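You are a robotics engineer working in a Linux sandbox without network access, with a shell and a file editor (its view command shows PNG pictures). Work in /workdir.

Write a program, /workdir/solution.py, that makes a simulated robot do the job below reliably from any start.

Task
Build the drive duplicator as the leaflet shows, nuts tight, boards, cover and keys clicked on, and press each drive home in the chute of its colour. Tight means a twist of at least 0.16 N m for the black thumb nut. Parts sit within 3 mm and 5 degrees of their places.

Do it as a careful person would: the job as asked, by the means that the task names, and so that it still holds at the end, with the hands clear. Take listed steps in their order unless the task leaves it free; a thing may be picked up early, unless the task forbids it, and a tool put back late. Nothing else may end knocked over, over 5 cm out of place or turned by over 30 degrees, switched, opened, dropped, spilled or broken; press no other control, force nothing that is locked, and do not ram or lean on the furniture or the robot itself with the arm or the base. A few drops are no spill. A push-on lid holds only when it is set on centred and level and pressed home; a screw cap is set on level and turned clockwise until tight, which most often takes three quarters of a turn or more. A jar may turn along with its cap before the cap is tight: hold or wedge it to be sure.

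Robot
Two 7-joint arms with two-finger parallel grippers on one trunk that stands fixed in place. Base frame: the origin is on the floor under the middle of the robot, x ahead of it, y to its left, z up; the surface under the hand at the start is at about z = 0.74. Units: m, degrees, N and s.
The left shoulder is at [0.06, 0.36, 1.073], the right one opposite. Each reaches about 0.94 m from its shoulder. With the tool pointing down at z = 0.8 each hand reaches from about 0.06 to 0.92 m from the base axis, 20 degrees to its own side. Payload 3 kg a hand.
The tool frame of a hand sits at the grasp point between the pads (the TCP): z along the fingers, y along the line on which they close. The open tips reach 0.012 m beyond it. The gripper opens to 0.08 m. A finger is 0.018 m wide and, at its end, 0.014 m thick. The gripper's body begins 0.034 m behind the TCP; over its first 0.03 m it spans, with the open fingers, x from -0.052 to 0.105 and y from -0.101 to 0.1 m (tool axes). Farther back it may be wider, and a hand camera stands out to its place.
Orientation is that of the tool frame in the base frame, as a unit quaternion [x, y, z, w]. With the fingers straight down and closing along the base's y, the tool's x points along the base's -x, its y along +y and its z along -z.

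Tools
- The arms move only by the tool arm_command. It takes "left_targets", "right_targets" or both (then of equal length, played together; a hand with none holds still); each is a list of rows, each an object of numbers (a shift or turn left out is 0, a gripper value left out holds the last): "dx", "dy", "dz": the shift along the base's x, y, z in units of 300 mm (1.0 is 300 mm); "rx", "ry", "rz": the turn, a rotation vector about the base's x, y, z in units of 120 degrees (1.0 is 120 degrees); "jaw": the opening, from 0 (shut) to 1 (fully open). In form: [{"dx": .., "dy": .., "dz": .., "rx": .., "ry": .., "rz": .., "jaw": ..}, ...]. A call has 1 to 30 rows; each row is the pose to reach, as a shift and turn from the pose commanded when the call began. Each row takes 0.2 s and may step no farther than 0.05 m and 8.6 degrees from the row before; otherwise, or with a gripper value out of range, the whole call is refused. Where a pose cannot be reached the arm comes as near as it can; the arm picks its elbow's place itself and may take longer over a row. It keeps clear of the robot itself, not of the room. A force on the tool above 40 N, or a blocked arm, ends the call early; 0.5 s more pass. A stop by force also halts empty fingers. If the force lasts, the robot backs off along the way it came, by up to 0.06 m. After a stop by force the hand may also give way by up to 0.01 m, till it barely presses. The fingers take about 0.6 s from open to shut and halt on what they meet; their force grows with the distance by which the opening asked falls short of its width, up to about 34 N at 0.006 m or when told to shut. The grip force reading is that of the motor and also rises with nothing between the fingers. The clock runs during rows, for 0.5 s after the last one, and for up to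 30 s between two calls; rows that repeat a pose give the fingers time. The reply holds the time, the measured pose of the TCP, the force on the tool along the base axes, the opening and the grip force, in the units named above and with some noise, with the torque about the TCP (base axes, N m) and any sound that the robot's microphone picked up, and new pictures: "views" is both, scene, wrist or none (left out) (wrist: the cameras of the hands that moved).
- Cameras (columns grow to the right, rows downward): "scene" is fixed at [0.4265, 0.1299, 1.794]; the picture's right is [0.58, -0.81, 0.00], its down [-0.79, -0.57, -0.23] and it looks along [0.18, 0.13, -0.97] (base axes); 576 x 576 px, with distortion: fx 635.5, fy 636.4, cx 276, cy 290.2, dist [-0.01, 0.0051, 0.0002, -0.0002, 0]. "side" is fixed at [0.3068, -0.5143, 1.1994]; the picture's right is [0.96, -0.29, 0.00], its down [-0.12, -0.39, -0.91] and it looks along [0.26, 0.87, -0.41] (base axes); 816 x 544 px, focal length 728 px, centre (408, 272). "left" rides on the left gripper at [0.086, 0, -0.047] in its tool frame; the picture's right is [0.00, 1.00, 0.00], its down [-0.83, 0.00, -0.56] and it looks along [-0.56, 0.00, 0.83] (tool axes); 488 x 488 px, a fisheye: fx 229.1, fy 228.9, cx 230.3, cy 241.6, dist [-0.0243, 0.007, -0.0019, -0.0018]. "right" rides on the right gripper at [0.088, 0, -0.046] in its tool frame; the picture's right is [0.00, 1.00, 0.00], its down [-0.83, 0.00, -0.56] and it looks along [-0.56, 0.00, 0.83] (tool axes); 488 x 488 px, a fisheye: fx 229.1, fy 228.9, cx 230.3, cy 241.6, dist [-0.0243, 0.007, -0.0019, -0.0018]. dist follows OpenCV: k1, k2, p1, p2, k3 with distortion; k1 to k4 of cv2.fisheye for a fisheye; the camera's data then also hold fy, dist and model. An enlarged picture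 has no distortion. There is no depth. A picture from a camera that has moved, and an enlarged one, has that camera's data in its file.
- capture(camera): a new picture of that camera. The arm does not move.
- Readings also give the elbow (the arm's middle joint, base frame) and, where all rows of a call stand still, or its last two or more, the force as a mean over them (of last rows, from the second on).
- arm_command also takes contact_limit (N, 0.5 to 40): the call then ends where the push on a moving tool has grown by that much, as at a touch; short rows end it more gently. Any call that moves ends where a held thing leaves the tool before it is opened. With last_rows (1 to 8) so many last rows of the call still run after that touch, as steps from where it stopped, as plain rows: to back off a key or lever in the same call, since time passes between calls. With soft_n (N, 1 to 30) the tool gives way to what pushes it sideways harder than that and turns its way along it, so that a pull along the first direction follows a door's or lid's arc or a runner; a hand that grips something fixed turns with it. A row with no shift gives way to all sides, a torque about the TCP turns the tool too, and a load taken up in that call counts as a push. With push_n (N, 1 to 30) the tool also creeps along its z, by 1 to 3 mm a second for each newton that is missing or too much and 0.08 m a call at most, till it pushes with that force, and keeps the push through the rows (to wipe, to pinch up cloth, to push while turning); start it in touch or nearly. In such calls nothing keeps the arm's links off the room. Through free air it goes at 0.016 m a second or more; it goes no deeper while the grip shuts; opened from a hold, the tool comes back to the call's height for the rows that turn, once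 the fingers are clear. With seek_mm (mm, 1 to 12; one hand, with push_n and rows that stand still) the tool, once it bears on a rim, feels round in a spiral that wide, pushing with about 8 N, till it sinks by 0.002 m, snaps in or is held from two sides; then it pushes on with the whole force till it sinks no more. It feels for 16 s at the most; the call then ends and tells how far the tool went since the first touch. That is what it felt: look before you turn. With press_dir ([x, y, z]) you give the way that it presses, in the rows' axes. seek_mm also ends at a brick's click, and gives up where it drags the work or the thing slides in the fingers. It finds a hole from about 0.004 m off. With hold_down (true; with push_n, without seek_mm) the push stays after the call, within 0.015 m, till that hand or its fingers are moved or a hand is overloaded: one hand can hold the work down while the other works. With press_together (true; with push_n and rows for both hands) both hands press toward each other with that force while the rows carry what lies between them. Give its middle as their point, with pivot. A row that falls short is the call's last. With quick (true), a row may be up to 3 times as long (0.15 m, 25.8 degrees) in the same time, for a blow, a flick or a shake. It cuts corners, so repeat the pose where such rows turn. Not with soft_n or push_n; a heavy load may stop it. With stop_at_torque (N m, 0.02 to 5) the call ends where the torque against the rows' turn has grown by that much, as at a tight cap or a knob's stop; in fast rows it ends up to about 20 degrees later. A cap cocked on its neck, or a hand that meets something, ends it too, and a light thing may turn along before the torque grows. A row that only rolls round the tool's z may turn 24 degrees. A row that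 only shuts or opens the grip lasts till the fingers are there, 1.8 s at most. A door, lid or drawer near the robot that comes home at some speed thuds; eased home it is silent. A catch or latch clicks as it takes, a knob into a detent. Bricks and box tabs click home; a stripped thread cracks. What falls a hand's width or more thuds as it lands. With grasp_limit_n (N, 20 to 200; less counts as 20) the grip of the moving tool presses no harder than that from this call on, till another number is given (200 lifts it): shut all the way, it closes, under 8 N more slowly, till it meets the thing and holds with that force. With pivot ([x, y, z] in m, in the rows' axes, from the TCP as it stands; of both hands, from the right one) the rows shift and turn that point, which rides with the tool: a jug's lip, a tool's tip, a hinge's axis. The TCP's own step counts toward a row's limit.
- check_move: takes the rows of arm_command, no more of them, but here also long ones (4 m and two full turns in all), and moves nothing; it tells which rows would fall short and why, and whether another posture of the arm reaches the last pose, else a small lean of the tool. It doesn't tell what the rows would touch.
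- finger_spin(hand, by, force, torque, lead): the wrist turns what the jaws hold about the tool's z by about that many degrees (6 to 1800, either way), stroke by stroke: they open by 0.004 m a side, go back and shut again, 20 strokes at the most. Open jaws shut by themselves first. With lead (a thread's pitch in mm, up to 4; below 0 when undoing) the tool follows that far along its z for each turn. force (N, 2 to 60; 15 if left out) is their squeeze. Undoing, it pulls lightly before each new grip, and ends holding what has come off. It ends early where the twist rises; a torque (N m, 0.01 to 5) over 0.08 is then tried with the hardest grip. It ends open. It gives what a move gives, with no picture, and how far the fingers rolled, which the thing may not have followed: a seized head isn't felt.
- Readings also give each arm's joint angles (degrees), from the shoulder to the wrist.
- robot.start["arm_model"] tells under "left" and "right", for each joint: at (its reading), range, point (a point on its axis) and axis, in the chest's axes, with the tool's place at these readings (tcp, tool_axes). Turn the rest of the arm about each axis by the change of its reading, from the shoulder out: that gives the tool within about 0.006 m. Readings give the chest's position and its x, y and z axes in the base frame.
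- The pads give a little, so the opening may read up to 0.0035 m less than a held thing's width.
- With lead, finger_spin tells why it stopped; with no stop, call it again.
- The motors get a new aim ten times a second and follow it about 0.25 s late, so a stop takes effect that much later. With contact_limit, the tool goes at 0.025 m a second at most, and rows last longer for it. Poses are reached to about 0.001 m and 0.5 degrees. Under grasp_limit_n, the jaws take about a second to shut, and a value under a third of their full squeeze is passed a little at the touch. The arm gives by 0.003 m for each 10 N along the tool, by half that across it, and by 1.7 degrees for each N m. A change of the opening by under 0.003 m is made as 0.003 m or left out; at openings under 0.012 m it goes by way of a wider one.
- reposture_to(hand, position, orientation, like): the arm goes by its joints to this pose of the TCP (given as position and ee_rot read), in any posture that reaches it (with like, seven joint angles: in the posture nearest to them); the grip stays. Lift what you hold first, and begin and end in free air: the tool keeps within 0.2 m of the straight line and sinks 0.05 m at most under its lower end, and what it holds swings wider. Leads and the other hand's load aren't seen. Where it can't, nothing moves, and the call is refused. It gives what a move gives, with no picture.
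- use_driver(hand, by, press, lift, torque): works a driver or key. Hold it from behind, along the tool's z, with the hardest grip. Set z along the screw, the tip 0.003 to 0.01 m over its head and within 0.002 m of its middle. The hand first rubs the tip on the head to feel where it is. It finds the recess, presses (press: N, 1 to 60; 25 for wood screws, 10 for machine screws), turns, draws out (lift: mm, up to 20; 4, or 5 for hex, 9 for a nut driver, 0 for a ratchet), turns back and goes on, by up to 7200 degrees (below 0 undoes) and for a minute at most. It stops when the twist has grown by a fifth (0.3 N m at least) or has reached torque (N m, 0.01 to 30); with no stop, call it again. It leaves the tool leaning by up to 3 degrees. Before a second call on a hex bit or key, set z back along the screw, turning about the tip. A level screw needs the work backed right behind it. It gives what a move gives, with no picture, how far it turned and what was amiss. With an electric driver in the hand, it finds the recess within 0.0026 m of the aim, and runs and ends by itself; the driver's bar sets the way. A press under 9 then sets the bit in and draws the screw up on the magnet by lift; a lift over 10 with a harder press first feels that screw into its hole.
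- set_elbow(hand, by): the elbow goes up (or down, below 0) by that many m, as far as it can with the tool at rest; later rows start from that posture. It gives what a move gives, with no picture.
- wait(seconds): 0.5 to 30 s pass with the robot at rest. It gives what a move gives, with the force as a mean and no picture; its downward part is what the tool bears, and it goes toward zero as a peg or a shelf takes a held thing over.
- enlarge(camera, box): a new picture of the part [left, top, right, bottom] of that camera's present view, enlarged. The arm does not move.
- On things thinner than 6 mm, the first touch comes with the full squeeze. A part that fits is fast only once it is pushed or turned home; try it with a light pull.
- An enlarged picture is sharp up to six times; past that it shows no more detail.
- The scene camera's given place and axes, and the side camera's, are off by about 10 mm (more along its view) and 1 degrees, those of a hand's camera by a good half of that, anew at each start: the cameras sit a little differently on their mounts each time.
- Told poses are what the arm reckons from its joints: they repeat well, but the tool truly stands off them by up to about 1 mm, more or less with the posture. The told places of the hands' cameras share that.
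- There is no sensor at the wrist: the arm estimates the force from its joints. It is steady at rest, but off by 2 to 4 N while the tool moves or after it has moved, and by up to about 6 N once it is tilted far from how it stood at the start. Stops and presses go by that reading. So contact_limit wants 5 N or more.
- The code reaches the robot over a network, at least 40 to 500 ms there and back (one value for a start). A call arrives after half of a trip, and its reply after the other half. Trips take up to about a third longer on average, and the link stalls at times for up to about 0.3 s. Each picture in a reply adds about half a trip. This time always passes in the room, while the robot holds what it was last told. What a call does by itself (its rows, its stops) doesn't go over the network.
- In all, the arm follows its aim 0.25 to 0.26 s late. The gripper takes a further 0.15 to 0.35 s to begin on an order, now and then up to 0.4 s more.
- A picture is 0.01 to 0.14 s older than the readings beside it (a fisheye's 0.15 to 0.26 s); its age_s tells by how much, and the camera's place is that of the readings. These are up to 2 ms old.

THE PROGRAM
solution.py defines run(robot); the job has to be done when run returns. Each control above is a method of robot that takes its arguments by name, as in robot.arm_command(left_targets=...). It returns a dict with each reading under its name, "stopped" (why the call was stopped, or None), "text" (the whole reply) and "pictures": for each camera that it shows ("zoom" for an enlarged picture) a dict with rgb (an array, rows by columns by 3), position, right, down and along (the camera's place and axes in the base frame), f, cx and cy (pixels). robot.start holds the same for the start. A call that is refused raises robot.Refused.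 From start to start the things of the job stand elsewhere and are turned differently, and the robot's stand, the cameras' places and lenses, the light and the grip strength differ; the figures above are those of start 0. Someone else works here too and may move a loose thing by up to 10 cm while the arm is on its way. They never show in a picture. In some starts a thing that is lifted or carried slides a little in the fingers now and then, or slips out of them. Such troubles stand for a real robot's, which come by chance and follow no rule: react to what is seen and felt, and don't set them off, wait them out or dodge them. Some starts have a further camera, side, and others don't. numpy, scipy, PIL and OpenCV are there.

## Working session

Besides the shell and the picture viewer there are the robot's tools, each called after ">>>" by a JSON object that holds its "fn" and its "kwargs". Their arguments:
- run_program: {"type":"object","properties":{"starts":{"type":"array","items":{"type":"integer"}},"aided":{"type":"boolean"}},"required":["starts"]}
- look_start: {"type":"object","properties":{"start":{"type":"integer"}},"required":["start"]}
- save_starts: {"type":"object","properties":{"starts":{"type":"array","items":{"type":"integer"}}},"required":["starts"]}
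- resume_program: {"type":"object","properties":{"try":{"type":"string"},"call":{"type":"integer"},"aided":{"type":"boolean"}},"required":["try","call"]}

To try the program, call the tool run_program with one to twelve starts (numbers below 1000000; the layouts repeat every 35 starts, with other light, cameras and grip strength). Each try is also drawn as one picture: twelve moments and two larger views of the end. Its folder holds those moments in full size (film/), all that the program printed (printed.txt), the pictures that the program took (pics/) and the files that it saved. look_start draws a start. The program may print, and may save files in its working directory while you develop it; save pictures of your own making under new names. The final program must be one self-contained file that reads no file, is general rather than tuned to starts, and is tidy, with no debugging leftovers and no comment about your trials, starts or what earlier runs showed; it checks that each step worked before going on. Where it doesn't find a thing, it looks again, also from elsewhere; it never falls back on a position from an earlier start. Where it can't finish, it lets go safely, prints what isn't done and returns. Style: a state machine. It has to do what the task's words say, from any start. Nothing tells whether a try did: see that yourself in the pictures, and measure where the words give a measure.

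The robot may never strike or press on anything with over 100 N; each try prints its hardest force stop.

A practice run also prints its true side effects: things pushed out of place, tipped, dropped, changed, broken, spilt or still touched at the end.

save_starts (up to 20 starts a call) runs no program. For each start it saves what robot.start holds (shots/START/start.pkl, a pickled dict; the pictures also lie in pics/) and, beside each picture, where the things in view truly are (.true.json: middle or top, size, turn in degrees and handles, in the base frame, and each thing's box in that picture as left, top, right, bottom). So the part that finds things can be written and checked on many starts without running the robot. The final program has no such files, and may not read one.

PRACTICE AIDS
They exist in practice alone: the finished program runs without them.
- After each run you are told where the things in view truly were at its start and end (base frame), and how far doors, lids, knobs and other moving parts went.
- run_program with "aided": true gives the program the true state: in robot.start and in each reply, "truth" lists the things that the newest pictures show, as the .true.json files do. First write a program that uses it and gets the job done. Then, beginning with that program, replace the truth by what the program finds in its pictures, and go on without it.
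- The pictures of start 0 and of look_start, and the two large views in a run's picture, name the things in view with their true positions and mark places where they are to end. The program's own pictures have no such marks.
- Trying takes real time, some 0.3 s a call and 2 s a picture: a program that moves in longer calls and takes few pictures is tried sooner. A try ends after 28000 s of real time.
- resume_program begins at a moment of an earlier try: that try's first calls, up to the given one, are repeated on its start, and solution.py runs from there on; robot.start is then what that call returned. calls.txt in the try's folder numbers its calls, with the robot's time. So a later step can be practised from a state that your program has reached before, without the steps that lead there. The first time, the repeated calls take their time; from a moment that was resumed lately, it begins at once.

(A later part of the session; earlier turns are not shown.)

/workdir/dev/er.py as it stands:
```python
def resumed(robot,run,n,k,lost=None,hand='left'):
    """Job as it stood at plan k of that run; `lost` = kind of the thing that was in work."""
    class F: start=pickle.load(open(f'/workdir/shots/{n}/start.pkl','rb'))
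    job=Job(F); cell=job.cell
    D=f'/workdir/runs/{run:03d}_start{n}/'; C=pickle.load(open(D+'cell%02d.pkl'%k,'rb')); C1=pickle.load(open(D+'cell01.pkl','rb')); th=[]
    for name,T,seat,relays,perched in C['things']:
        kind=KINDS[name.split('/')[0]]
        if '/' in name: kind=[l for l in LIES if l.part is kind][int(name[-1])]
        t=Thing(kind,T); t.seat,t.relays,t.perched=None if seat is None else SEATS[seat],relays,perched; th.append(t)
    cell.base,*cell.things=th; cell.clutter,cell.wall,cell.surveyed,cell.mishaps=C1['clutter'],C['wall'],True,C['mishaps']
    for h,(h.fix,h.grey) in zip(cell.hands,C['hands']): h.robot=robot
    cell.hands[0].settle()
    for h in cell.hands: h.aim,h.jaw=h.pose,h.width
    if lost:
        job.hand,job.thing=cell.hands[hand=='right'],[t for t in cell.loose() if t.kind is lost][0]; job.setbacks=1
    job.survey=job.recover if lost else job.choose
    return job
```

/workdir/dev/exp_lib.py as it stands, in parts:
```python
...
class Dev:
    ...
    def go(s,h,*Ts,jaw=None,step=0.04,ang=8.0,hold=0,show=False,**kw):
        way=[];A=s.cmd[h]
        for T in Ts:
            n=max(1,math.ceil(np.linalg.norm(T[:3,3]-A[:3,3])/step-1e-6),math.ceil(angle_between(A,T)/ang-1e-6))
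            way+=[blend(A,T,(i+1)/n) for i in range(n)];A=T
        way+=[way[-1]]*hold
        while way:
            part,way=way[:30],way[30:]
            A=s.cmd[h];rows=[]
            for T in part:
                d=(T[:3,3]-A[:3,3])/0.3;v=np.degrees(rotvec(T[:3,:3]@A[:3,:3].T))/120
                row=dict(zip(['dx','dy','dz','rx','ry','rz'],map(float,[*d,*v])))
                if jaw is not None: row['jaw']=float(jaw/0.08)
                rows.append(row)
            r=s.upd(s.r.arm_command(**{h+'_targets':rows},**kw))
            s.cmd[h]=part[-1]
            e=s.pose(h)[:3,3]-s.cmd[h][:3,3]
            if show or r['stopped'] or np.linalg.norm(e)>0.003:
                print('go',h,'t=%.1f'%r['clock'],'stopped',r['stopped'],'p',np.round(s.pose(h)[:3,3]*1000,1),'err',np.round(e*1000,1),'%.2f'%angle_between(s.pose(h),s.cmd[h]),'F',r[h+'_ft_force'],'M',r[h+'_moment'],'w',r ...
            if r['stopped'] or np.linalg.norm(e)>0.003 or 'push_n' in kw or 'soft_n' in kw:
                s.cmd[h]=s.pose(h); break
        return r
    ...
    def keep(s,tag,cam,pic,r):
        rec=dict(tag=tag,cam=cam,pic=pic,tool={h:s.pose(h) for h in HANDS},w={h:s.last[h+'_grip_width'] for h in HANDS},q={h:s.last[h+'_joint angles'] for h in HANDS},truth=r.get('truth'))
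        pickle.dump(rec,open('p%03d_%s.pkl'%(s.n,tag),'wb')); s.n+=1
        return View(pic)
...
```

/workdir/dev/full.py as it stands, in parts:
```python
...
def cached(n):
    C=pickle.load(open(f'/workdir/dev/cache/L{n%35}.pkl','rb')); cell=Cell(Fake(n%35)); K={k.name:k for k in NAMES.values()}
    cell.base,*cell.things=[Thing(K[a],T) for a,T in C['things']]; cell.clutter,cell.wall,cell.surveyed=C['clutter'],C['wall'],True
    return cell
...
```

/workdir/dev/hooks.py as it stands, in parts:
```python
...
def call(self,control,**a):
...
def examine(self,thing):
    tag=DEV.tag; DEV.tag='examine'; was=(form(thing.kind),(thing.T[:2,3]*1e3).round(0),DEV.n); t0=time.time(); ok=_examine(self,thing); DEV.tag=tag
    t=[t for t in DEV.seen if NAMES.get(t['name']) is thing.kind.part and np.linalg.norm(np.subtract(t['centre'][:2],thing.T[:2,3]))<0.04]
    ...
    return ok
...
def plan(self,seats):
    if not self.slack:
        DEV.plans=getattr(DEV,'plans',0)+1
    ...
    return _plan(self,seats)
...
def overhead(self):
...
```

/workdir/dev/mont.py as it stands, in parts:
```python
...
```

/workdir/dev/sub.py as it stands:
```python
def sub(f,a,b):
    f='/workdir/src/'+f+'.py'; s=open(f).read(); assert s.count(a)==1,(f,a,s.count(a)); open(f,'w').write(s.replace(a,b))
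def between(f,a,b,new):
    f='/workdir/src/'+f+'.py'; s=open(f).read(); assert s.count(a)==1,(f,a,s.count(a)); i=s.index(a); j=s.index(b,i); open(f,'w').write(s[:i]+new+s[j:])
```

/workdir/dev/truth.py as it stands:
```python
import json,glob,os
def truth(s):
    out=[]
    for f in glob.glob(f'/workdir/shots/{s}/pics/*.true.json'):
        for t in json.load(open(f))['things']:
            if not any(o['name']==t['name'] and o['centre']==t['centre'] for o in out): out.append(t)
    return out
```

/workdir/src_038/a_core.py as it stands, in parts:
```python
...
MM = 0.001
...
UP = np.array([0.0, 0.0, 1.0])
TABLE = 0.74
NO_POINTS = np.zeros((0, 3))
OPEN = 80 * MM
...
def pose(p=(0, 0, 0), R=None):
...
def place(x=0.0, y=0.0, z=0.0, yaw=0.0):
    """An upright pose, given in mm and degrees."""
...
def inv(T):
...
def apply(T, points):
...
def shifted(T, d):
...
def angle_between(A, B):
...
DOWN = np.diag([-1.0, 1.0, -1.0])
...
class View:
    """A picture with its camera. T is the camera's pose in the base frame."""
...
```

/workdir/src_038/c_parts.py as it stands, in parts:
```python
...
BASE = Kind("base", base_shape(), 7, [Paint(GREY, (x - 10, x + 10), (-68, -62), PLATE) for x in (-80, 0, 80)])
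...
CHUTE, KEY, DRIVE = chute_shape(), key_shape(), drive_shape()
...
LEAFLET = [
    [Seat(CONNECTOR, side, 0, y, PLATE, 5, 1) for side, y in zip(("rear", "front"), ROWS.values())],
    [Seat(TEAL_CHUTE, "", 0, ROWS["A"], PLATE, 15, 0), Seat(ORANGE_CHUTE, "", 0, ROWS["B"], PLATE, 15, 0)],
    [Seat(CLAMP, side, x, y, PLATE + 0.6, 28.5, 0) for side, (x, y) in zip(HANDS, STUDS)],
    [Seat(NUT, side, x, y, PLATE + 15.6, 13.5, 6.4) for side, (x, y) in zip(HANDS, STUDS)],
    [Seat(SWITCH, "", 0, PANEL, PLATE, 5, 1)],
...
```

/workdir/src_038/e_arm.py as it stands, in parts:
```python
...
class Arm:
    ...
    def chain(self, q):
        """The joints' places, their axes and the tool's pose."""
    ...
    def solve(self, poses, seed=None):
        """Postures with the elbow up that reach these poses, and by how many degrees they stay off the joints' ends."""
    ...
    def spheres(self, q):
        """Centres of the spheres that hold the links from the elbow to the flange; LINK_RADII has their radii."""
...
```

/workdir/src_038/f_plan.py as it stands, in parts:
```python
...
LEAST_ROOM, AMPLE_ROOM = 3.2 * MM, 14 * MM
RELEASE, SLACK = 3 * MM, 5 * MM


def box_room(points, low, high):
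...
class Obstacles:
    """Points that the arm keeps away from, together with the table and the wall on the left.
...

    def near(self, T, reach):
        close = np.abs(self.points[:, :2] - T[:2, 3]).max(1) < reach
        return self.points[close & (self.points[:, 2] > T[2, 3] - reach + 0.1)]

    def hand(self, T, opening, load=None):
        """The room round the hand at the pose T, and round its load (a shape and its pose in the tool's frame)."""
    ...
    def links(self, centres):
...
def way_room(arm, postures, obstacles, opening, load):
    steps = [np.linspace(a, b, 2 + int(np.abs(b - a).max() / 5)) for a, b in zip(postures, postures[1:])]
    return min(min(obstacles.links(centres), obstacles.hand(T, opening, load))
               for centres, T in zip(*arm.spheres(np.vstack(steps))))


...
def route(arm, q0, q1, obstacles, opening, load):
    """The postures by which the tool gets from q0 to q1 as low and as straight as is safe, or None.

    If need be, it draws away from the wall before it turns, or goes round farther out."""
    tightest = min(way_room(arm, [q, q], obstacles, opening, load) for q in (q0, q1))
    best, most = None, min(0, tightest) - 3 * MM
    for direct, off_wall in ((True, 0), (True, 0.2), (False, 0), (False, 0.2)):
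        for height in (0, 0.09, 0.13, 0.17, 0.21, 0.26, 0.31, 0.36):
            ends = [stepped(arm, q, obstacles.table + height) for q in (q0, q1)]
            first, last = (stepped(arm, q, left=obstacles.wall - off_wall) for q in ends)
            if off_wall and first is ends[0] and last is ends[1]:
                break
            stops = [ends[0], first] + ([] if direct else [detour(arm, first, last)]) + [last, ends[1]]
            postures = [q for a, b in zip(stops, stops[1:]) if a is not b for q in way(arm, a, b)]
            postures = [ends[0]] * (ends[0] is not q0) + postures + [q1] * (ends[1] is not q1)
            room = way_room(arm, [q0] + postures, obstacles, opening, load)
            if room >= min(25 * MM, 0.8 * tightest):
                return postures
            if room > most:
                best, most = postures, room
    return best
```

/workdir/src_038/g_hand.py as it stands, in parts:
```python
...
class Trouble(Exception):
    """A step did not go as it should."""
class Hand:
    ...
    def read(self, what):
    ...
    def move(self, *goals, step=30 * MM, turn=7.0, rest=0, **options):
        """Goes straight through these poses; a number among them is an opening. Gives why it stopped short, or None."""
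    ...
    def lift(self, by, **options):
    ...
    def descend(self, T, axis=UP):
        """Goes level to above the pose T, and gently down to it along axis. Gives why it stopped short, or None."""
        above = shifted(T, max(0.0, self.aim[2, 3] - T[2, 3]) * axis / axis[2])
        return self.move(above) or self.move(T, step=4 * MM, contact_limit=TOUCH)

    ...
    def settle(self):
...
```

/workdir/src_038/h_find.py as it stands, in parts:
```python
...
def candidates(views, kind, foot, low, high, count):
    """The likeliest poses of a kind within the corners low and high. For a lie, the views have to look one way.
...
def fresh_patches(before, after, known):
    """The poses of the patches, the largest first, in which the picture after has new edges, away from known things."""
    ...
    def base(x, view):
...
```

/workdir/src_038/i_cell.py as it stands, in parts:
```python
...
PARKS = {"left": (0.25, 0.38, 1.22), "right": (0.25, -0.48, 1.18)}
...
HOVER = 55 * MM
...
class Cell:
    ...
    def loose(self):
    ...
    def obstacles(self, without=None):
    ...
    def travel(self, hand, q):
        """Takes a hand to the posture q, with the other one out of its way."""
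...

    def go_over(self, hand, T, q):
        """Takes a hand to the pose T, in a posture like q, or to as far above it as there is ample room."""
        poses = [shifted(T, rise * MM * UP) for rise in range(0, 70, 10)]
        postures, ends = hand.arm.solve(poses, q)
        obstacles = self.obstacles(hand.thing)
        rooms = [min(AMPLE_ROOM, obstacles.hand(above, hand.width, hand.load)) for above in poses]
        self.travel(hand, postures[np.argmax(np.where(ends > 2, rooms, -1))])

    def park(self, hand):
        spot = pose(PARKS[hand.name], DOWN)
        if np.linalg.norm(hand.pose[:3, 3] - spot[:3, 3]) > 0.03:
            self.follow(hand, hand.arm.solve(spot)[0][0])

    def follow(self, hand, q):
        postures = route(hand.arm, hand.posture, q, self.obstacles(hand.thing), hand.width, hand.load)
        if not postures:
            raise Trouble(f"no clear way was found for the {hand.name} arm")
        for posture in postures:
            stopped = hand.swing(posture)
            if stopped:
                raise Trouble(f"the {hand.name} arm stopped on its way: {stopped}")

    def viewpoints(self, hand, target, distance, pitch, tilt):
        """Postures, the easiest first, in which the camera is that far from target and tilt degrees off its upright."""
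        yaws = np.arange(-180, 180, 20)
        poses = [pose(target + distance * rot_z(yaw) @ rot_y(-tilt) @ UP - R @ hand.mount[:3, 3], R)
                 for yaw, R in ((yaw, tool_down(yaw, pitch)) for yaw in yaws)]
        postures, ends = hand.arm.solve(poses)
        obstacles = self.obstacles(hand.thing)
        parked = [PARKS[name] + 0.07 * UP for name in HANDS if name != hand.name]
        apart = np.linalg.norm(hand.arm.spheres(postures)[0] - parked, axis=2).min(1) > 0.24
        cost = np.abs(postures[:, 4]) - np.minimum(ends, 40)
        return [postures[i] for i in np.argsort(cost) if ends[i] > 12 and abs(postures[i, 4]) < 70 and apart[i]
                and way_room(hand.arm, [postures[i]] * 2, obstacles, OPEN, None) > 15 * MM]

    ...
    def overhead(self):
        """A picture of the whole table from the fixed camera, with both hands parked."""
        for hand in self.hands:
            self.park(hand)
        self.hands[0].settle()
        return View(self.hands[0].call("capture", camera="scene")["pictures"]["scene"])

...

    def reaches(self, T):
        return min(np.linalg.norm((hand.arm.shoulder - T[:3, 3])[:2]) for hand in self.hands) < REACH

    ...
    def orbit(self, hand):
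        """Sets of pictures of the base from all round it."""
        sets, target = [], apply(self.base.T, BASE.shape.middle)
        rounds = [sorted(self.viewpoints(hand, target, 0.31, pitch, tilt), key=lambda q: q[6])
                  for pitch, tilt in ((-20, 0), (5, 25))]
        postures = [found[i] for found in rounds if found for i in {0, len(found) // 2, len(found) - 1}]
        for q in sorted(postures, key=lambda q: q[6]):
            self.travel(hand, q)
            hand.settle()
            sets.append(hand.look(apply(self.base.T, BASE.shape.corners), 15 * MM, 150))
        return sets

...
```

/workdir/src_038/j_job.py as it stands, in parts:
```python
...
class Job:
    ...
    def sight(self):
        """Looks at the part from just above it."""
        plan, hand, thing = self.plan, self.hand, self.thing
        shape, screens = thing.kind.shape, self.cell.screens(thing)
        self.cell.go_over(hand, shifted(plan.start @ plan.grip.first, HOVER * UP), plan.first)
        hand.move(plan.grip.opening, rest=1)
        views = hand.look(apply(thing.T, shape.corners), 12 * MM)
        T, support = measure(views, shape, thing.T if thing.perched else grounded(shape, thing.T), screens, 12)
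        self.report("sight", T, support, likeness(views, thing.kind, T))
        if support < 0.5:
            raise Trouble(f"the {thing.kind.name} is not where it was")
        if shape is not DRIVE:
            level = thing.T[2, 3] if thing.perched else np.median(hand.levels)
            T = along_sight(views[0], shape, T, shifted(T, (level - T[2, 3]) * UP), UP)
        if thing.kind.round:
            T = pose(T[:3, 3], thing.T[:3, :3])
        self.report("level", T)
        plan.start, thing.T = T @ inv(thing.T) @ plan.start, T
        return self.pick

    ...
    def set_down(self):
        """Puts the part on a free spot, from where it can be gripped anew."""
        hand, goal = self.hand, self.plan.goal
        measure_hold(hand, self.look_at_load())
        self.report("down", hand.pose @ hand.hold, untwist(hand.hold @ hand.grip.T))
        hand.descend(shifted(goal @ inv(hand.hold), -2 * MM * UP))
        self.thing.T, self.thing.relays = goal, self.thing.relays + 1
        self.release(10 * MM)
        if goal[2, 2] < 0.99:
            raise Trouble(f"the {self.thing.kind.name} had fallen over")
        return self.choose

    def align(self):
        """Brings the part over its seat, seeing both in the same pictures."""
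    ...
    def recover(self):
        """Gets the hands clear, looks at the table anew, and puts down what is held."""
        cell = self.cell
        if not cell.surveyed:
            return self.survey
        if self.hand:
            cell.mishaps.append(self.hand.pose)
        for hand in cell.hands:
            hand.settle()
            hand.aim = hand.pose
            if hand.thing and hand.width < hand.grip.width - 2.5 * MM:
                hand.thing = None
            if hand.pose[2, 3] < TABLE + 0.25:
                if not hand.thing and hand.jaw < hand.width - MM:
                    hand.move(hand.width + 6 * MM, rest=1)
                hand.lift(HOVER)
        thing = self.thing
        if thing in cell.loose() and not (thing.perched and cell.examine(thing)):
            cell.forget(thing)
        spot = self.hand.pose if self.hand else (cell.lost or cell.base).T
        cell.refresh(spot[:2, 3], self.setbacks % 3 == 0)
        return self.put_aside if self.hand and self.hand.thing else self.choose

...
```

```bash
cd /workdir; cp -r src src_039; cat dev/full.py; cat > /tmp/e.py <<'E'
exec(open('/workdir/dev/sub.py').read())
sub('f_plan','''    def near(self, T, reach):''','''    def apart(self):
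        """The things and the wall, each by themselves."""
        return Obstacles(self.points, self.table, np.inf), Obstacles(NO_POINTS, self.table, self.wall)

    def near(self, T, reach):''')
sub('f_plan','''    steps = [np.linspace(a, b, 2 + int(np.abs(b - a).max() / 5)) for a, b in zip(postures, postures[1:])]
    return min(min(obstacles.links(centres), obstacles.hand(T, opening, load))
               for centres, T in zip(*arm.spheres(np.vstack(steps))))
''','''    """The least room on the way through these postures."""
    steps = [np.linspace(a, b, 2 + int(np.max(np.abs(b - a) / STRIDES))) for a, b in zip(postures, postures[1:])]
    return min(min(obstacles.links(centres), obstacles.hand(T, opening, load))
               for centres, T in zip(*arm.spheres(np.vstack(steps or postures))))


def headroom(arm, q, obstacles, opening, load, most=0.2):
    """How far the tool has to rise from the posture q to have ample room, or else the most; and the posture there."""
    rises, T, rooms = np.arange(0, most + MM, 10 * MM), arm.chain(q)[2][0], []
    postures, ends = arm.solve([shifted(T, rise * UP) for rise in rises], q)
    postures[0], ends[0] = q, np.inf
    for posture, end in zip(postures, ends):
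        rooms.append(way_room(arm, [posture], obstacles.apart()[0], opening, load) if end > 2 else -np.inf)
        if rooms[-1] > AMPLE_ROOM:
            break
    return rises[np.argmax(rooms)], postures[np.argmax(rooms)]
''')
sub('f_plan','''RELEASE, SLACK = 3 * MM, 5 * MM
''','''RELEASE, SLACK = 3 * MM, 5 * MM
STRIDES = np.array([2.5, 2.5, 2.5, 2.5, 5, 5, 5])
''')
sub('f_plan','''    tightest = min(way_room(arm, [q, q], obstacles, opening, load) for q in (q0, q1))
    best, most = None, min(0, tightest) - 3 * MM
''','''    def rooms(postures):
        return np.array([way_room(arm, postures, some, opening, load) for some in obstacles.apart()])

    tightest = np.minimum(rooms([q0]), rooms([q1]))
    enough, least = np.minimum(25 * MM, 0.8 * tightest), np.minimum(tightest, (AMPLE_ROOM, 0)) - (8 * MM, 3 * MM)
    best, most = None, 0
''')
sub('f_plan','''            room = way_room(arm, [q0] + postures, obstacles, opening, load)
            if room >= min(25 * MM, 0.8 * tightest):
                return postures
            if room > most:
                best, most = postures, room
''','''            room = rooms([q0] + postures)
            if np.all(room >= enough):
                return postures
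            if min(room - least) > most:
                best, most = postures, min(room - least)
''')
between('i_cell','''    def go_over(self''','''    def park(self''','''    def go_over(self, hand, T, q):
        """Takes a hand to the pose T, in a posture like q, or a little above it if there is more room."""
        poses = [shifted(T, rise * MM * UP) for rise in range(0, 70, 10)]
        postures, ends = hand.arm.solve(poses, q)
        self.travel(hand, self.headroom(hand, postures[np.argmax(ends > 2)], hand.width, 60 * MM)[1])

    def headroom(self, hand, q, opening, most=0.2):
        return headroom(hand.arm, q, self.obstacles(hand.thing), opening, hand.load, most)

    def get_clear(self, hand, opening):
        """Lifts a hand until it has ample room at this opening."""
        rise, _ = self.headroom(hand, hand.posture, opening)
        if rise and hand.lift(rise):
            raise Trouble(f"the {hand.name} arm did not get clear")

''')
between('i_cell','''    def follow(self''','''    def viewpoints(self''','''    def follow(self, hand, q):
        """Takes a hand to the posture q. Where room is short, it goes straight up, and gently straight down."""
        self.get_clear(hand, hand.width)
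        drop, above = self.headroom(hand, q, hand.width)
        postures = route(hand.arm, hand.posture, above, self.obstacles(hand.thing), hand.width, hand.load)
        if not postures:
            raise Trouble(f"no clear way was found for the {hand.name} arm")
        stopped = next(filter(None, map(hand.swing, postures)), None)
        if drop and not stopped:
            stopped = hand.descend(shifted(hand.aim, -drop * UP))
        if stopped:
            raise Trouble(f"the {hand.name} arm stopped on its way: {stopped}")

''')
sub('i_cell','way_room(hand.arm, [postures[i]] * 2, obstacles','way_room(hand.arm, [postures[i]], obstacles')
sub('j_job','''        self.cell.go_over(hand, shifted(plan.start @ plan.grip.first, HOVER * UP), plan.first)
        hand.move(plan.grip.opening, rest=1)
''','''        self.cell.get_clear(hand, plan.grip.opening)
        hand.move(plan.grip.opening, rest=1)
        self.cell.go_over(hand, shifted(plan.start @ plan.grip.first, HOVER * UP), plan.first)
        hand.settle()
''')
sub('j_job','''        if thing in cell.loose() and not (thing.perched and cell.examine(thing)):''','''        if thing in cell.loose() and not ((thing.perched or thing.kind.shape is not DRIVE) and cell.examine(thing)):''')
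sub('j_job','''            raise Trouble(f"the {self.thing.kind.name} had fallen over")
''','''            raise Trouble(f"the {self.thing.kind.name} had fallen over")
        if self.thing.kind.shape is DRIVE:
            self.cell.note_scene()
''')
between('i_cell','''        return View(self.hands[0].call("capture"''','''    def reaches(self''','''        view = View(self.hands[0].call("capture", camera="scene")["pictures"]["scene"])
        view.T = self.scene.T if self.scene else view.T
        return view

    def note_scene(self):
        """Keeps a picture of the table as it stands. The first one has the fixed camera's place put right."""
        view, spot = self.overhead(), self.base.T[:2, 3]
        for T in [] if self.scene else candidates([view], BASE, TABLE, spot - 0.05, spot + 0.05, 1):
            view.T = shifted(view.T, (self.base.T - T)[:3, 3])
        self.scene, self.untouched = view, list(self.things)

    def find_leads(self):
        """The places where the fixed camera sees something new that no known thing explains."""
        moved = [thing for thing in self.things if thing.seat or thing.relays or thing not in self.untouched]
        return [T for T in fresh_patches(self.scene, self.overhead(), moved + [self.base]) if self.reaches(T)]

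''')
between('i_cell','''        sets, target = [], apply(self.base.T, BASE.shape.middle)''','''        for q in sorted(postures, key=lambda q: q[6]):
            self.travel(hand, q)
            hand.settle()''','''        sets, postures, target = [], [], apply(self.base.T, BASE.shape.middle)
        for distance, pitch, tilt in ((0.31, -20, 0), (0.31, 5, 25), (0.33, 15, 40), (0.38, 25, 48)):
            found = sorted(self.viewpoints(hand, target, distance, pitch, tilt), key=lambda q: q[6])
            if found and len(postures) < 4:
                postures += [found[i] for i in {0, len(found) // 2, len(found) - 1}]
''')
E
python3 /tmp/e.py; grep -n "way_room\|note_scene\|find_leads\|\.follow\|route(" dev/hooks.py dev/full.py dev/er.py dev/feas2.py dev/e18.py; sed -n 127,140p dev/hooks.py; wc -l /tmp/ex?.txt
```

```text
exec(open('/workdir/dev/sv2.py').read())
def survey_of(run,n):
    S=stations_of(run,n); cell=Cell(Fake(n%35)); cell.face=lambda *a:None; tt=true_things(n)
    cell.base=[t for t in tt if t.kind is BASE][0]; cell.gather(S); msg=[]
    for t in tt:
        c=[e for e in cell.things if e.kind is t.kind]
        if t.kind is BASE: continue
        if not c: msg.append('MISSED '+t.kind.name); continue
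        e=min(c,key=lambda e:np.linalg.norm(e.T[:3,3]-t.T[:3,3]))
        if e.kind.shape is DRIVE and angle_between(e.T,t.T)>90: e.T=e.T@place(yaw=180)
        if not alike(t.kind,e.T,t.T,7*MM,4): msg.append('OFF %s %s %.0f'%(t.kind.name,((e.T-t.T)[:3,3]*1e3).round(),yaw_of(e.T)-yaw_of(t.T)))
    if cell.missing(): msg.append('missing %s'%[k.name for k in cell.missing()])
    clouds=[stereo(s.wholes,cell.things+[cell.base]) for s in S]
    cell.clutter=np.vstack([columns(clouds,cell.things+[cell.base])]+[apply(t.T,RACK.skin()) for t in cell.things if t.kind.shape is DRIVE])
    cell.wall,cell.surveyed=left_edge([v for s in S for v in s.wholes])+0.028,True
    pickle.dump(dict(things=[(t.kind.name,t.T) for t in [cell.base]+cell.things],clutter=cell.clutter,wall=cell.wall),open(f'/workdir/dev/cache/L{n%35}.pkl','wb'))
    if msg: print('   ',n,msg,flush=True)
    return cell
def cached(n):
    C=pickle.load(open(f'/workdir/dev/cache/L{n%35}.pkl','rb')); cell=Cell(Fake(n%35)); K={k.name:k for k in NAMES.values()}
    cell.base,*cell.things=[Thing(K[a],T) for a,T in C['things']]; cell.clutter,cell.wall,cell.surveyed=C['clutter'],C['wall'],True
    return cell
if __name__=='__main__':
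    mode=sys.argv[1]; ns=list(map(int,sys.argv[2:])); RUN={n:r for r,n in SURVEYS}
    for n in ns:
        if mode=='s': t0=time.time(); survey_of(RUN[n],n); print(n,'surveyed %.0fs'%(time.time()-t0),flush=True)
        else: make=cached; go(n,mode=='v')
dev/hooks.py:76:        self.surveyed=False; self.note_scene(); self.surveyed=True
dev/hooks.py:127:_find_leads=Cell.find_leads
dev/hooks.py:128:def find_leads(self):
dev/hooks.py:129:    L=_find_leads(self); note('!! leads',[(T[:2,3]*1e3).round(0).tolist() for T in L],'for',[m.name for m in self.missing()]); return L
dev/hooks.py:130:Cell.find_leads=find_leads
dev/e18.py:13:            if e[0]>5 and way_room(hand.arm,[q[0],q[0]],cell.obstacles(th),OPEN,hand.load)>8*MM: break
_find_leads=Cell.find_leads
def find_leads(self):
    L=_find_leads(self); note('!! leads',[(T[:2,3]*1e3).round(0).tolist() for T in L],'for',[m.name for m in self.missing()]); return L
Cell.find_leads=find_leads
_overhead=Cell.overhead
def overhead(self):
    v=_overhead(self); DEV.over=getattr(DEV,'over',0)+1; cv2.imwrite('over%02d.png'%DEV.over,v.rgb[...,::-1]); return v
Cell.overhead=overhead
   66 /tmp/ex0.txt
   68 /tmp/ex1.txt
  134 total
```

```bash
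cd /workdir; cat dev/feas2.py; sed -n 1,40p dev/feas.py | cut -c1-220; ls dev/cache | grep -c '^L'
```

```text
exec(open('/workdir/dev/ld.py').read())
exec(open('/workdir/dev/truth.py').read())
import time
NAMES={'duplicator base':BASE,'orange drive chute':ORANGE_CHUTE,'teal drive chute':TEAL_CHUTE,'clamp bar':CLAMP,'connector board':CONNECTOR,'target drive':ORANGE_DRIVE,'source drive':TEAL_DRIVE,'black thumb nut':NUT,'switch board':SWITCH,'display module':DISPLAY,'switch cover':COVER,'white key cap':WHITE_KEY,'red key cap':RED_KEY,'yellow key cap':YELLOW_KEY}
class Fake:
    class Refused(Exception): pass
    def __init__(s,n): s.start=pickle.load(open(f'/workdir/shots/{n}/start.pkl','rb'))
def make(n):
    cell=Cell(Fake(n))
    th=[Thing(NAMES[t['name']],pose([*t['centre'][:2],t['foot_top_z'][0]],rot_z(t['yaw']))) for t in truth(n) if t['name'] in NAMES]
    cell.base=[t for t in th if t.kind is BASE][0]; cell.things=[t for t in th if t.kind is not BASE]
    cell.surveyed=True
    ymax=max(apply(t.T,t.kind.shape.corners)[:,1].max() for t in th)
    cell.wall=min(w for w in (.52,.572,.622,.672,9) if w>ymax)+.028
    cell.clutter=np.vstack([apply(t.T,RACK.skin()) for t in cell.things if t.kind.shape is DRIVE])
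    import hashlib,os
    st=cell.hands[0].robot.start
    f='/workdir/dev/cache/%s.pkl'%hashlib.md5(repr(np.round(np.r_[st['left_position'],st['right_position'],st['pictures']['scene']['position']],3).tolist()).encode()).hexdigest()[:10]
    if os.path.exists(f):
        C=pickle.load(open(f,'rb')); K={k.name:k for k in NAMES.values()}; est=[Thing(K[n],T) for n,T in C['things']]
        for t in th:
            c=[e for e in est if e.kind is t.kind]
            if not c: print('   survey missed',t.kind.name); continue
            e=min(c,key=lambda e:np.linalg.norm(e.T[:3,3]-t.T[:3,3]))
            if not alike(t.kind,e.T,t.T,5*MM,4): print('   survey off',t.kind.name,(e.T[:3,3]-t.T[:3,3])*1e3,yaw_of(e.T)-yaw_of(t.T))
        cell.base,*cell.things=est; cell.clutter,cell.wall=C['clutter'],C['wall']; cell.cached=True
        if cell.missing(): print('   missing',[k.name for k in cell.missing()])
    return cell
def why(cell,th,T,rise,picking):
    res=[]
    for a in cell.approaches(th,T,rise,picking):
        for i,g in enumerate(a.grips):
            for j in range(len(a.places)):
                if a.costs[i,j]<np.inf:
                    c,X=a.hand.arm.spheres(a.postures[i,j]); o=a.obstacles
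                    l=o.links(c[0]); h=min(o.hand(shifted(X[0],u*rise*UP),g.opening if picking else g.width+RELEASE) for u in (0,.15,.4,.7,1))
                    res.append((min(l,h),l,h,a,i,j))
    res.sort(key=lambda r:-r[0])
    print('   ','pick' if picking else 'put',th.kind.name,T[:2,3],'yaw %.0f'%yaw_of(T),'far',[round(float(np.linalg.norm((h.arm.shoulder-T[:3,3])[:2])),3) for h in cell.hands],'n',len(res),'ok',sum(r[0]>LEAST_ROOM for r in res))
    for m,l,h,a,i,j in res[:2]:
        g=a.grips[i]; c,X=a.hand.arm.spheres(a.postures[i,j]); rooms=[]
        for o in cell.things+[cell.base]:
            ob=Obstacles(apply(o.T,o.kind.shape.skin),0,9); rooms.append((min(ob.links(c[0]),ob.hand(X[0],g.opening)),o.kind.name))
        ob=Obstacles(NO_POINTS,0,cell.wall); rooms.append((min(ob.links(c[0]),ob.hand(X[0],g.opening)),'wall'))
        ob=Obstacles(cell.clutter,0,9); rooms.append((min(ob.links(c[0]),ob.hand(X[0],g.opening)),'rack'))
        print('       %s links %.0f hand %.0f'%(a.hand.name,l*1e3,h*1e3),(g.T[:3,3]/MM).round(0),'w%.0f'%(g.width*1e3),X[0][:3,2].round(2),[(n,round(r*1e3)) for r,n in sorted(rooms)[:2]])
def go(n,verbose=False):
    cell=make(n); out=[]
    for step in LEAFLET:
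        seats=[s for s in step if any(t.kind is s.kind and not t.seat for t in cell.things)]
        while seats:
            t0=time.time(); plan,seat=cell.plan(seats)
            if not plan:
                for th in cell.things:
                    if th.kind is seats[0].kind and not th.seat:
                        why(cell,th,th.T,HOVER,True); why(cell,th,shifted(cell.base.T@seats[0].T,seats[0].rest*UP),seats[0].entry-seats[0].rest+10*MM,False)
                out.append('FAIL:'+seats[0].name.replace(' ','_')); s=seats.pop(0)
                c=[t for t in cell.things if t.kind is s.kind and not t.seat]
                if c: c[0].T,c[0].seat=cell.base.T@s.T,s
                continue
            th=plan.thing
            if verbose: print(th.kind.name,'->',seat.name if seat else 'spot',plan.hand.name,'%.1f'%plan.cost,(plan.grip.T[:3,3]/MM).round(0),plan.grip.T[:3,2].round(2),plan.grip.askew,plan.grip.width,'%.1fs'%(time.time()-t0))
            if plan.cost>6 or not seat: out.append('%s%s:%.0f%s'%('' if seat else '~',th.kind.name.replace(' ','_'),plan.cost,'/%d'%angle_between(plan.grip.T,plan.grip.first) if plan.grip.askew else ''))
            if seat:
                T=cell.base.T@seat.T
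                th.T,th.seat=min((T@place(yaw=u) for u in seat.kind.turns),key=lambda T:angle_between(T,plan.goal)),seat; seats.remove(seat)
                if seat.kind.presses:
                    ways=cell.approaches(th,shifted(th.T,seat.rest*UP),20*MM,grips=th.kind.presses)
                    if not cheapest(th,ways,ways): out.append('NOPRESS:'+seat.name.replace(' ','_'))
            else: th.T,th.relays=plan.goal,th.relays+1
    print(n,'base',cell.base.T[:2,3].round(2),'%.0f'%yaw_of(cell.base.T),'wall %.2f'%cell.wall,'*' if hasattr(cell,'cached') else '',' '.join(out),flush=True)
if __name__=='__main__':
    v=sys.argv[1]=='v'
    for n in sys.argv[1+v:]: go(int(n),v)
exec(open('/workdir/dev/ld.py').read())
from truth import truth
import time
NAMES={'duplicator base':BASE,'orange drive chute':ORANGE_CHUTE,'teal drive chute':TEAL_CHUTE,'clamp bar':CLAMP,'connector board':CONNECTOR,'target drive':ORANGE_DRIVE,'source drive':TEAL_DRIVE,'black thumb nut':NUT,'swi
def things_of(tr): return [Thing(NAMES[t['name']],pose([*t['centre'][:2],t['foot_top_z'][0]],rot_z(t['yaw']))) for t in tr if t['name'] in NAMES]
def best(arm,kind,T,obs,gap,rise,own):
    poses=[T@place(yaw=t)@g.T for g in kind.grips for t in kind.turns]
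    q,c=pose_costs(arm,poses,rise); q=q.reshape(len(kind.grips),-1,7); c=c.reshape(len(kind.grips),-1); out=[]
    for g,qs,cs in zip(kind.grips,q,c):
        b=np.inf
        for i in np.argsort(cs):
            if cs[i]>=b: break
            b=min(b,cs[i]+room_cost(arm,qs[i],obs,min(0.08,g.width+gap),rise))
        out.append(b)
    return np.array(out),c.min(1)
if __name__=='__main__':
  for s in map(int,sys.argv[1:]):
    st=pickle.load(open(f'/workdir/shots/{s}/start.pkl','rb')); arms={h:Arm(h,st) for h in HANDS}
    th=things_of(truth(s)); base=[t for t in th if t.kind is BASE][0]; line=[];t0=time.time()
    for grp in LEAFLET:
        seats=list(grp)
        while seats:
            res=[];why={}
            obs=Obstacles(np.vstack([apply(t.T,t.kind.shape.skin) for t in th]),0.74,0.72)
            for seat in seats:
                for t in th:
                    if t.kind is seat.kind and not t.seat:
                        o2=Obstacles(np.vstack([apply(u.T,u.kind.shape.skin) for u in th if u is not t]),0.74,0.72)
                        for h in HANDS:
                            a,ar=best(arms[h],t.kind,t.T,obs,0.008,0.05,t); b,br=best(arms[h],t.kind,shifted(base.T@seat.T,seat.early*UP),o2,0.003,seat.entry+0.02,t)
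                            c=a+b+[g.cost for g in t.kind.grips]; i=c.argmin(); res.append((c[i],h,seat,t,t.kind.grips[i])); why[seat,t,h]='%s:%d/%d,%d/%d'%(h[0],np.isfinite(a).sum(),np.isfinite(ar).sum(),np.isfinite(b).
            if not res: break
            c,h,seat,t,g=min(res,key=lambda r:r[0])
            if np.isfinite(c): line.append('%s %s%.0f/w%d p%d'%(seat.kind.name[:2]+seat.kind.name.split()[-1][:2],h[0],c,g.width*1e3,g.pitch))
            else: line.append('\n   !!%s %s %s\n  '%(seat.name,t.T[:2,3],[why[seat,t,h] for h in HANDS]))
            t.seat=seat;t.T=base.T@seat.T;seats.remove(seat)
    print(s,'%.0fs'%(time.time()-t0),' | '.join(line),flush=True)
33
```

```bash
cd /workdir; cat dev/ld.py; cat > dev/trav.py <<'E'
exec(open('/workdir/dev/full.py').read().split("if __name__")[0])
LOG=[]
def setq(h,q):
    T=h.arm.chain(q)[2][0]; h.readings[h.name+'_joint angles']=list(q); h.readings[h.name+'_position']=T[:3,3]; h.readings[h.name+'_ee_rot']=Rotation.from_matrix(T[:3,:3]).as_quat(); h.aim=T
def swing(h,q,splits=2):
    ob=h.cell.obstacles(h.thing).apart()
    S=np.linspace(h.posture,q,2+int(np.abs(q-h.posture).max()/1.0))
    LOG.append(('swing',*[min(way_room(h.arm,[p],o,h.width,h.load) for p in S) for o in ob],h.cell.tag)); setq(h,q)
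def move(h,*goals,**o):
    for g in goals:
        if np.ndim(g):
            if 'contact_limit' in o and h.cell.tag!='work': LOG.append(('creep',h.aim[2,3]-g[2,3],h.cell.tag))
            q,e=h.arm.solve([g],h.posture); setq(h,q[0])
        else: h.readings[h.name+'_grip_width']=min(g,OPEN)
Hand.swing,Hand.move=swing,move
def run(n):
    cell=cached(n); out=[]; LOG.clear(); cpu=0
    for h in cell.hands: h.cell=cell; setq(h,h.arm.solve(pose(PARKS[h.name],DOWN))[0][0])
    for step in LEAFLET:
        seats=list(step)
        while seats:
            plan,seat=cell.plan(seats)
            if not plan: out.append('FAIL:'+seats[0].name); s=seats.pop(0); c=[t for t in cell.things if t.kind is s.kind and not t.seat]; c[0].T,c[0].seat=cell.base.T@s.T,s; continue
            th,h,g=plan.thing,plan.hand,plan.grip; t0=time.process_time()
            if plan.cost>9 or not seat: out.append('%s%s:%.0f'%('' if seat else '~',th.kind.name.replace(' ','_'),plan.cost))
            try:
                cell.tag='to '+th.kind.name; cell.get_clear(h,g.opening); h.move(g.opening); cell.go_over(h,shifted(plan.start@g.first,HOVER*UP),plan.first)
                cell.tag='work'; h.move(plan.start@g.first,g.width); h.thing,h.grip,h.hold=th,g,inv(g.T); h.lift(HOVER)
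                cell.tag='with '+th.kind.name; cell.go_over(h,shifted(plan.goal@inv(h.hold),plan.rise*UP),plan.last)
            except Trouble as e: out.append('TROUBLE %s: %s'%(cell.tag,e)); setq(h,plan.last)
            cpu+=time.process_time()-t0
            cell.tag='work'; h.move(plan.goal@g.T,g.width+4*MM); h.thing=None; h.lift(HOVER+4*MM)
            if seat:
                T=cell.base.T@seat.T; th.T,th.seat=min((T@place(yaw=u) for u in seat.kind.turns),key=lambda T:angle_between(T,plan.goal)),seat; seats.remove(seat)
            else: th.T,th.relays=plan.goal,th.relays+1
    sw=[l for l in LOG if l[0]=='swing']; a=min(sw,key=lambda l:l[1]); b=min(sw,key=lambda l:l[2])
    print(n,' '.join(out),'| swings',len(sw),'things %.0f (%s) wall %.0f'%(a[1]*1e3,a[3],b[2]*1e3),'creeps',[(round(l[1]*1e3),l[2]) for l in LOG if l[0]=='creep'],'cpu %.0f'%cpu,flush=True)
for n in sys.argv[1:]:
    if os.path.exists(f'/workdir/dev/cache/L{n}.pkl'): run(int(n))
E
sleep 120; wc -l /tmp/ex?.txt; pgrep -f ex1.py; time OMP_NUM_THREADS=1 python3 dev/trav.py 17 0
```

```text
import sys,glob,pickle
sys.path.insert(0,'/workdir/dev')
for _p in sorted(glob.glob('/workdir/src/*.py')):
    exec(compile(open(_p).read(),_p,'exec'))
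from mont import mont
np.set_printoptions(precision=3,suppress=True,linewidth=170)
def recs(run,pat='*',start='*'):
    out=[]
    for f in sorted(glob.glob(f'/workdir/runs/{int(run):03d}_start{start}/p[0-9]*_{pat}.pkl')):
        r=pickle.load(open(f,'rb'))
        if r['pic']['rgb'].ndim<3: r['pic']['rgb']=cv2.imdecode(r['pic']['rgb'],1)
        r['v']=View(r['pic'])
        if 'fix' in r: r['v'].T=r['v'].told@r['fix']; r['v'].tool=r['tool']; r['v'].screens=[(PALM if a else FINGER,T,g) for a,T,g in r['screens']]
        r['tag']=r['tag']; r['n']=int(f.split('/')[-1][1:].split('_')[0]); out.append(r)
    return out
def bgr(v): return np.ascontiguousarray((v.rgb if hasattr(v,'rgb') else v)[...,::-1])
def lab(im,t):
    im=im.copy(); cv2.putText(im,str(t),(3,14),0,0.5,(255,0,255),1); return im
def draw(v,items,im=None,match=False):
    im=bgr(v).copy() if im is None else im
    for shape,T,*scr in items:
        o=Outline(v,shape,T,scr[0] if scr else (),most=3000)
        if len(o.index)<1: continue
        o.match(max(2,0.5*o.scale))
        for u,f,t in zip(o.uv,o.offset,o.trust):
            ok=abs(f)<0.7+0.25*o.scale and t>0.3
            x,y=int(round(u[0])),int(round(u[1]))
            im[y:y+1,x:x+1]=(255,0,255) if ok else (0,255,255)
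    return im
def ortho(v,T,x0,x1,y0,y1,z,res,grid=5,plane='xy'):
    xs=np.arange(x0,x1,res);ys=np.arange(y1,y0,-res);X,Y=np.meshgrid(xs,ys);Z=np.full(X.shape,z)
    G=np.stack({'xy':[X,Y,Z],'xz':[X,Z,Y],'yz':[Z,X,Y]}[plane],-1)*MM
    uv=v.project(apply(T,G)).astype(np.float32)
    im=cv2.remap(bgr(v),uv[...,0],uv[...,1],cv2.INTER_CUBIC)
    im=(255*(im/255.)**0.75).astype(np.uint8)
    if grid:
        for x in np.arange(math.ceil(x0/grid)*grid,x1,grid):
            for y in np.arange(math.ceil(y0/grid)*grid,y1,grid):
                cv2.drawMarker(im,(int(round((x-x0)/res)),int(round((y1-y)/res))),(255,0,255),cv2.MARKER_CROSS,3)
            if x%(2*grid)==0: cv2.putText(im,'%g'%x,(int((x-x0)/res)-8,im.shape[0]-3),0,0.4,(255,0,255),1)
        for y in np.arange(math.ceil(y0/grid)*grid,y1,grid): cv2.putText(im,'%g'%y,(0,int((y1-y)/res)+4),0,0.4,(255,0,255),1)
    return im
def truthpose(r,name,k=0):
    t=[t for t in r['truth'] if t['name']==name][k]
    return pose([*t['centre'][:2],t['foot_top_z'][0]],rot_z(t['yaw']))
   74 /tmp/ex0.txt
   68 /tmp/ex1.txt
  142 total
17 ~teal_drive:3 ~thumb_nut:10 ~cover:15 | swings 108 things 15 (with yellow key) wall 13 creeps [] cpu 14
0 ~connector_board:28 ~orange_drive:0 ~teal_drive:0 ~thumb_nut:8 ~switch_board:16 | swings 110 things 14 (to switch board) wall 7 creeps [] cpu 19
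real	2m12.827s
user	2m10.619s
sys	0m0.267s
```

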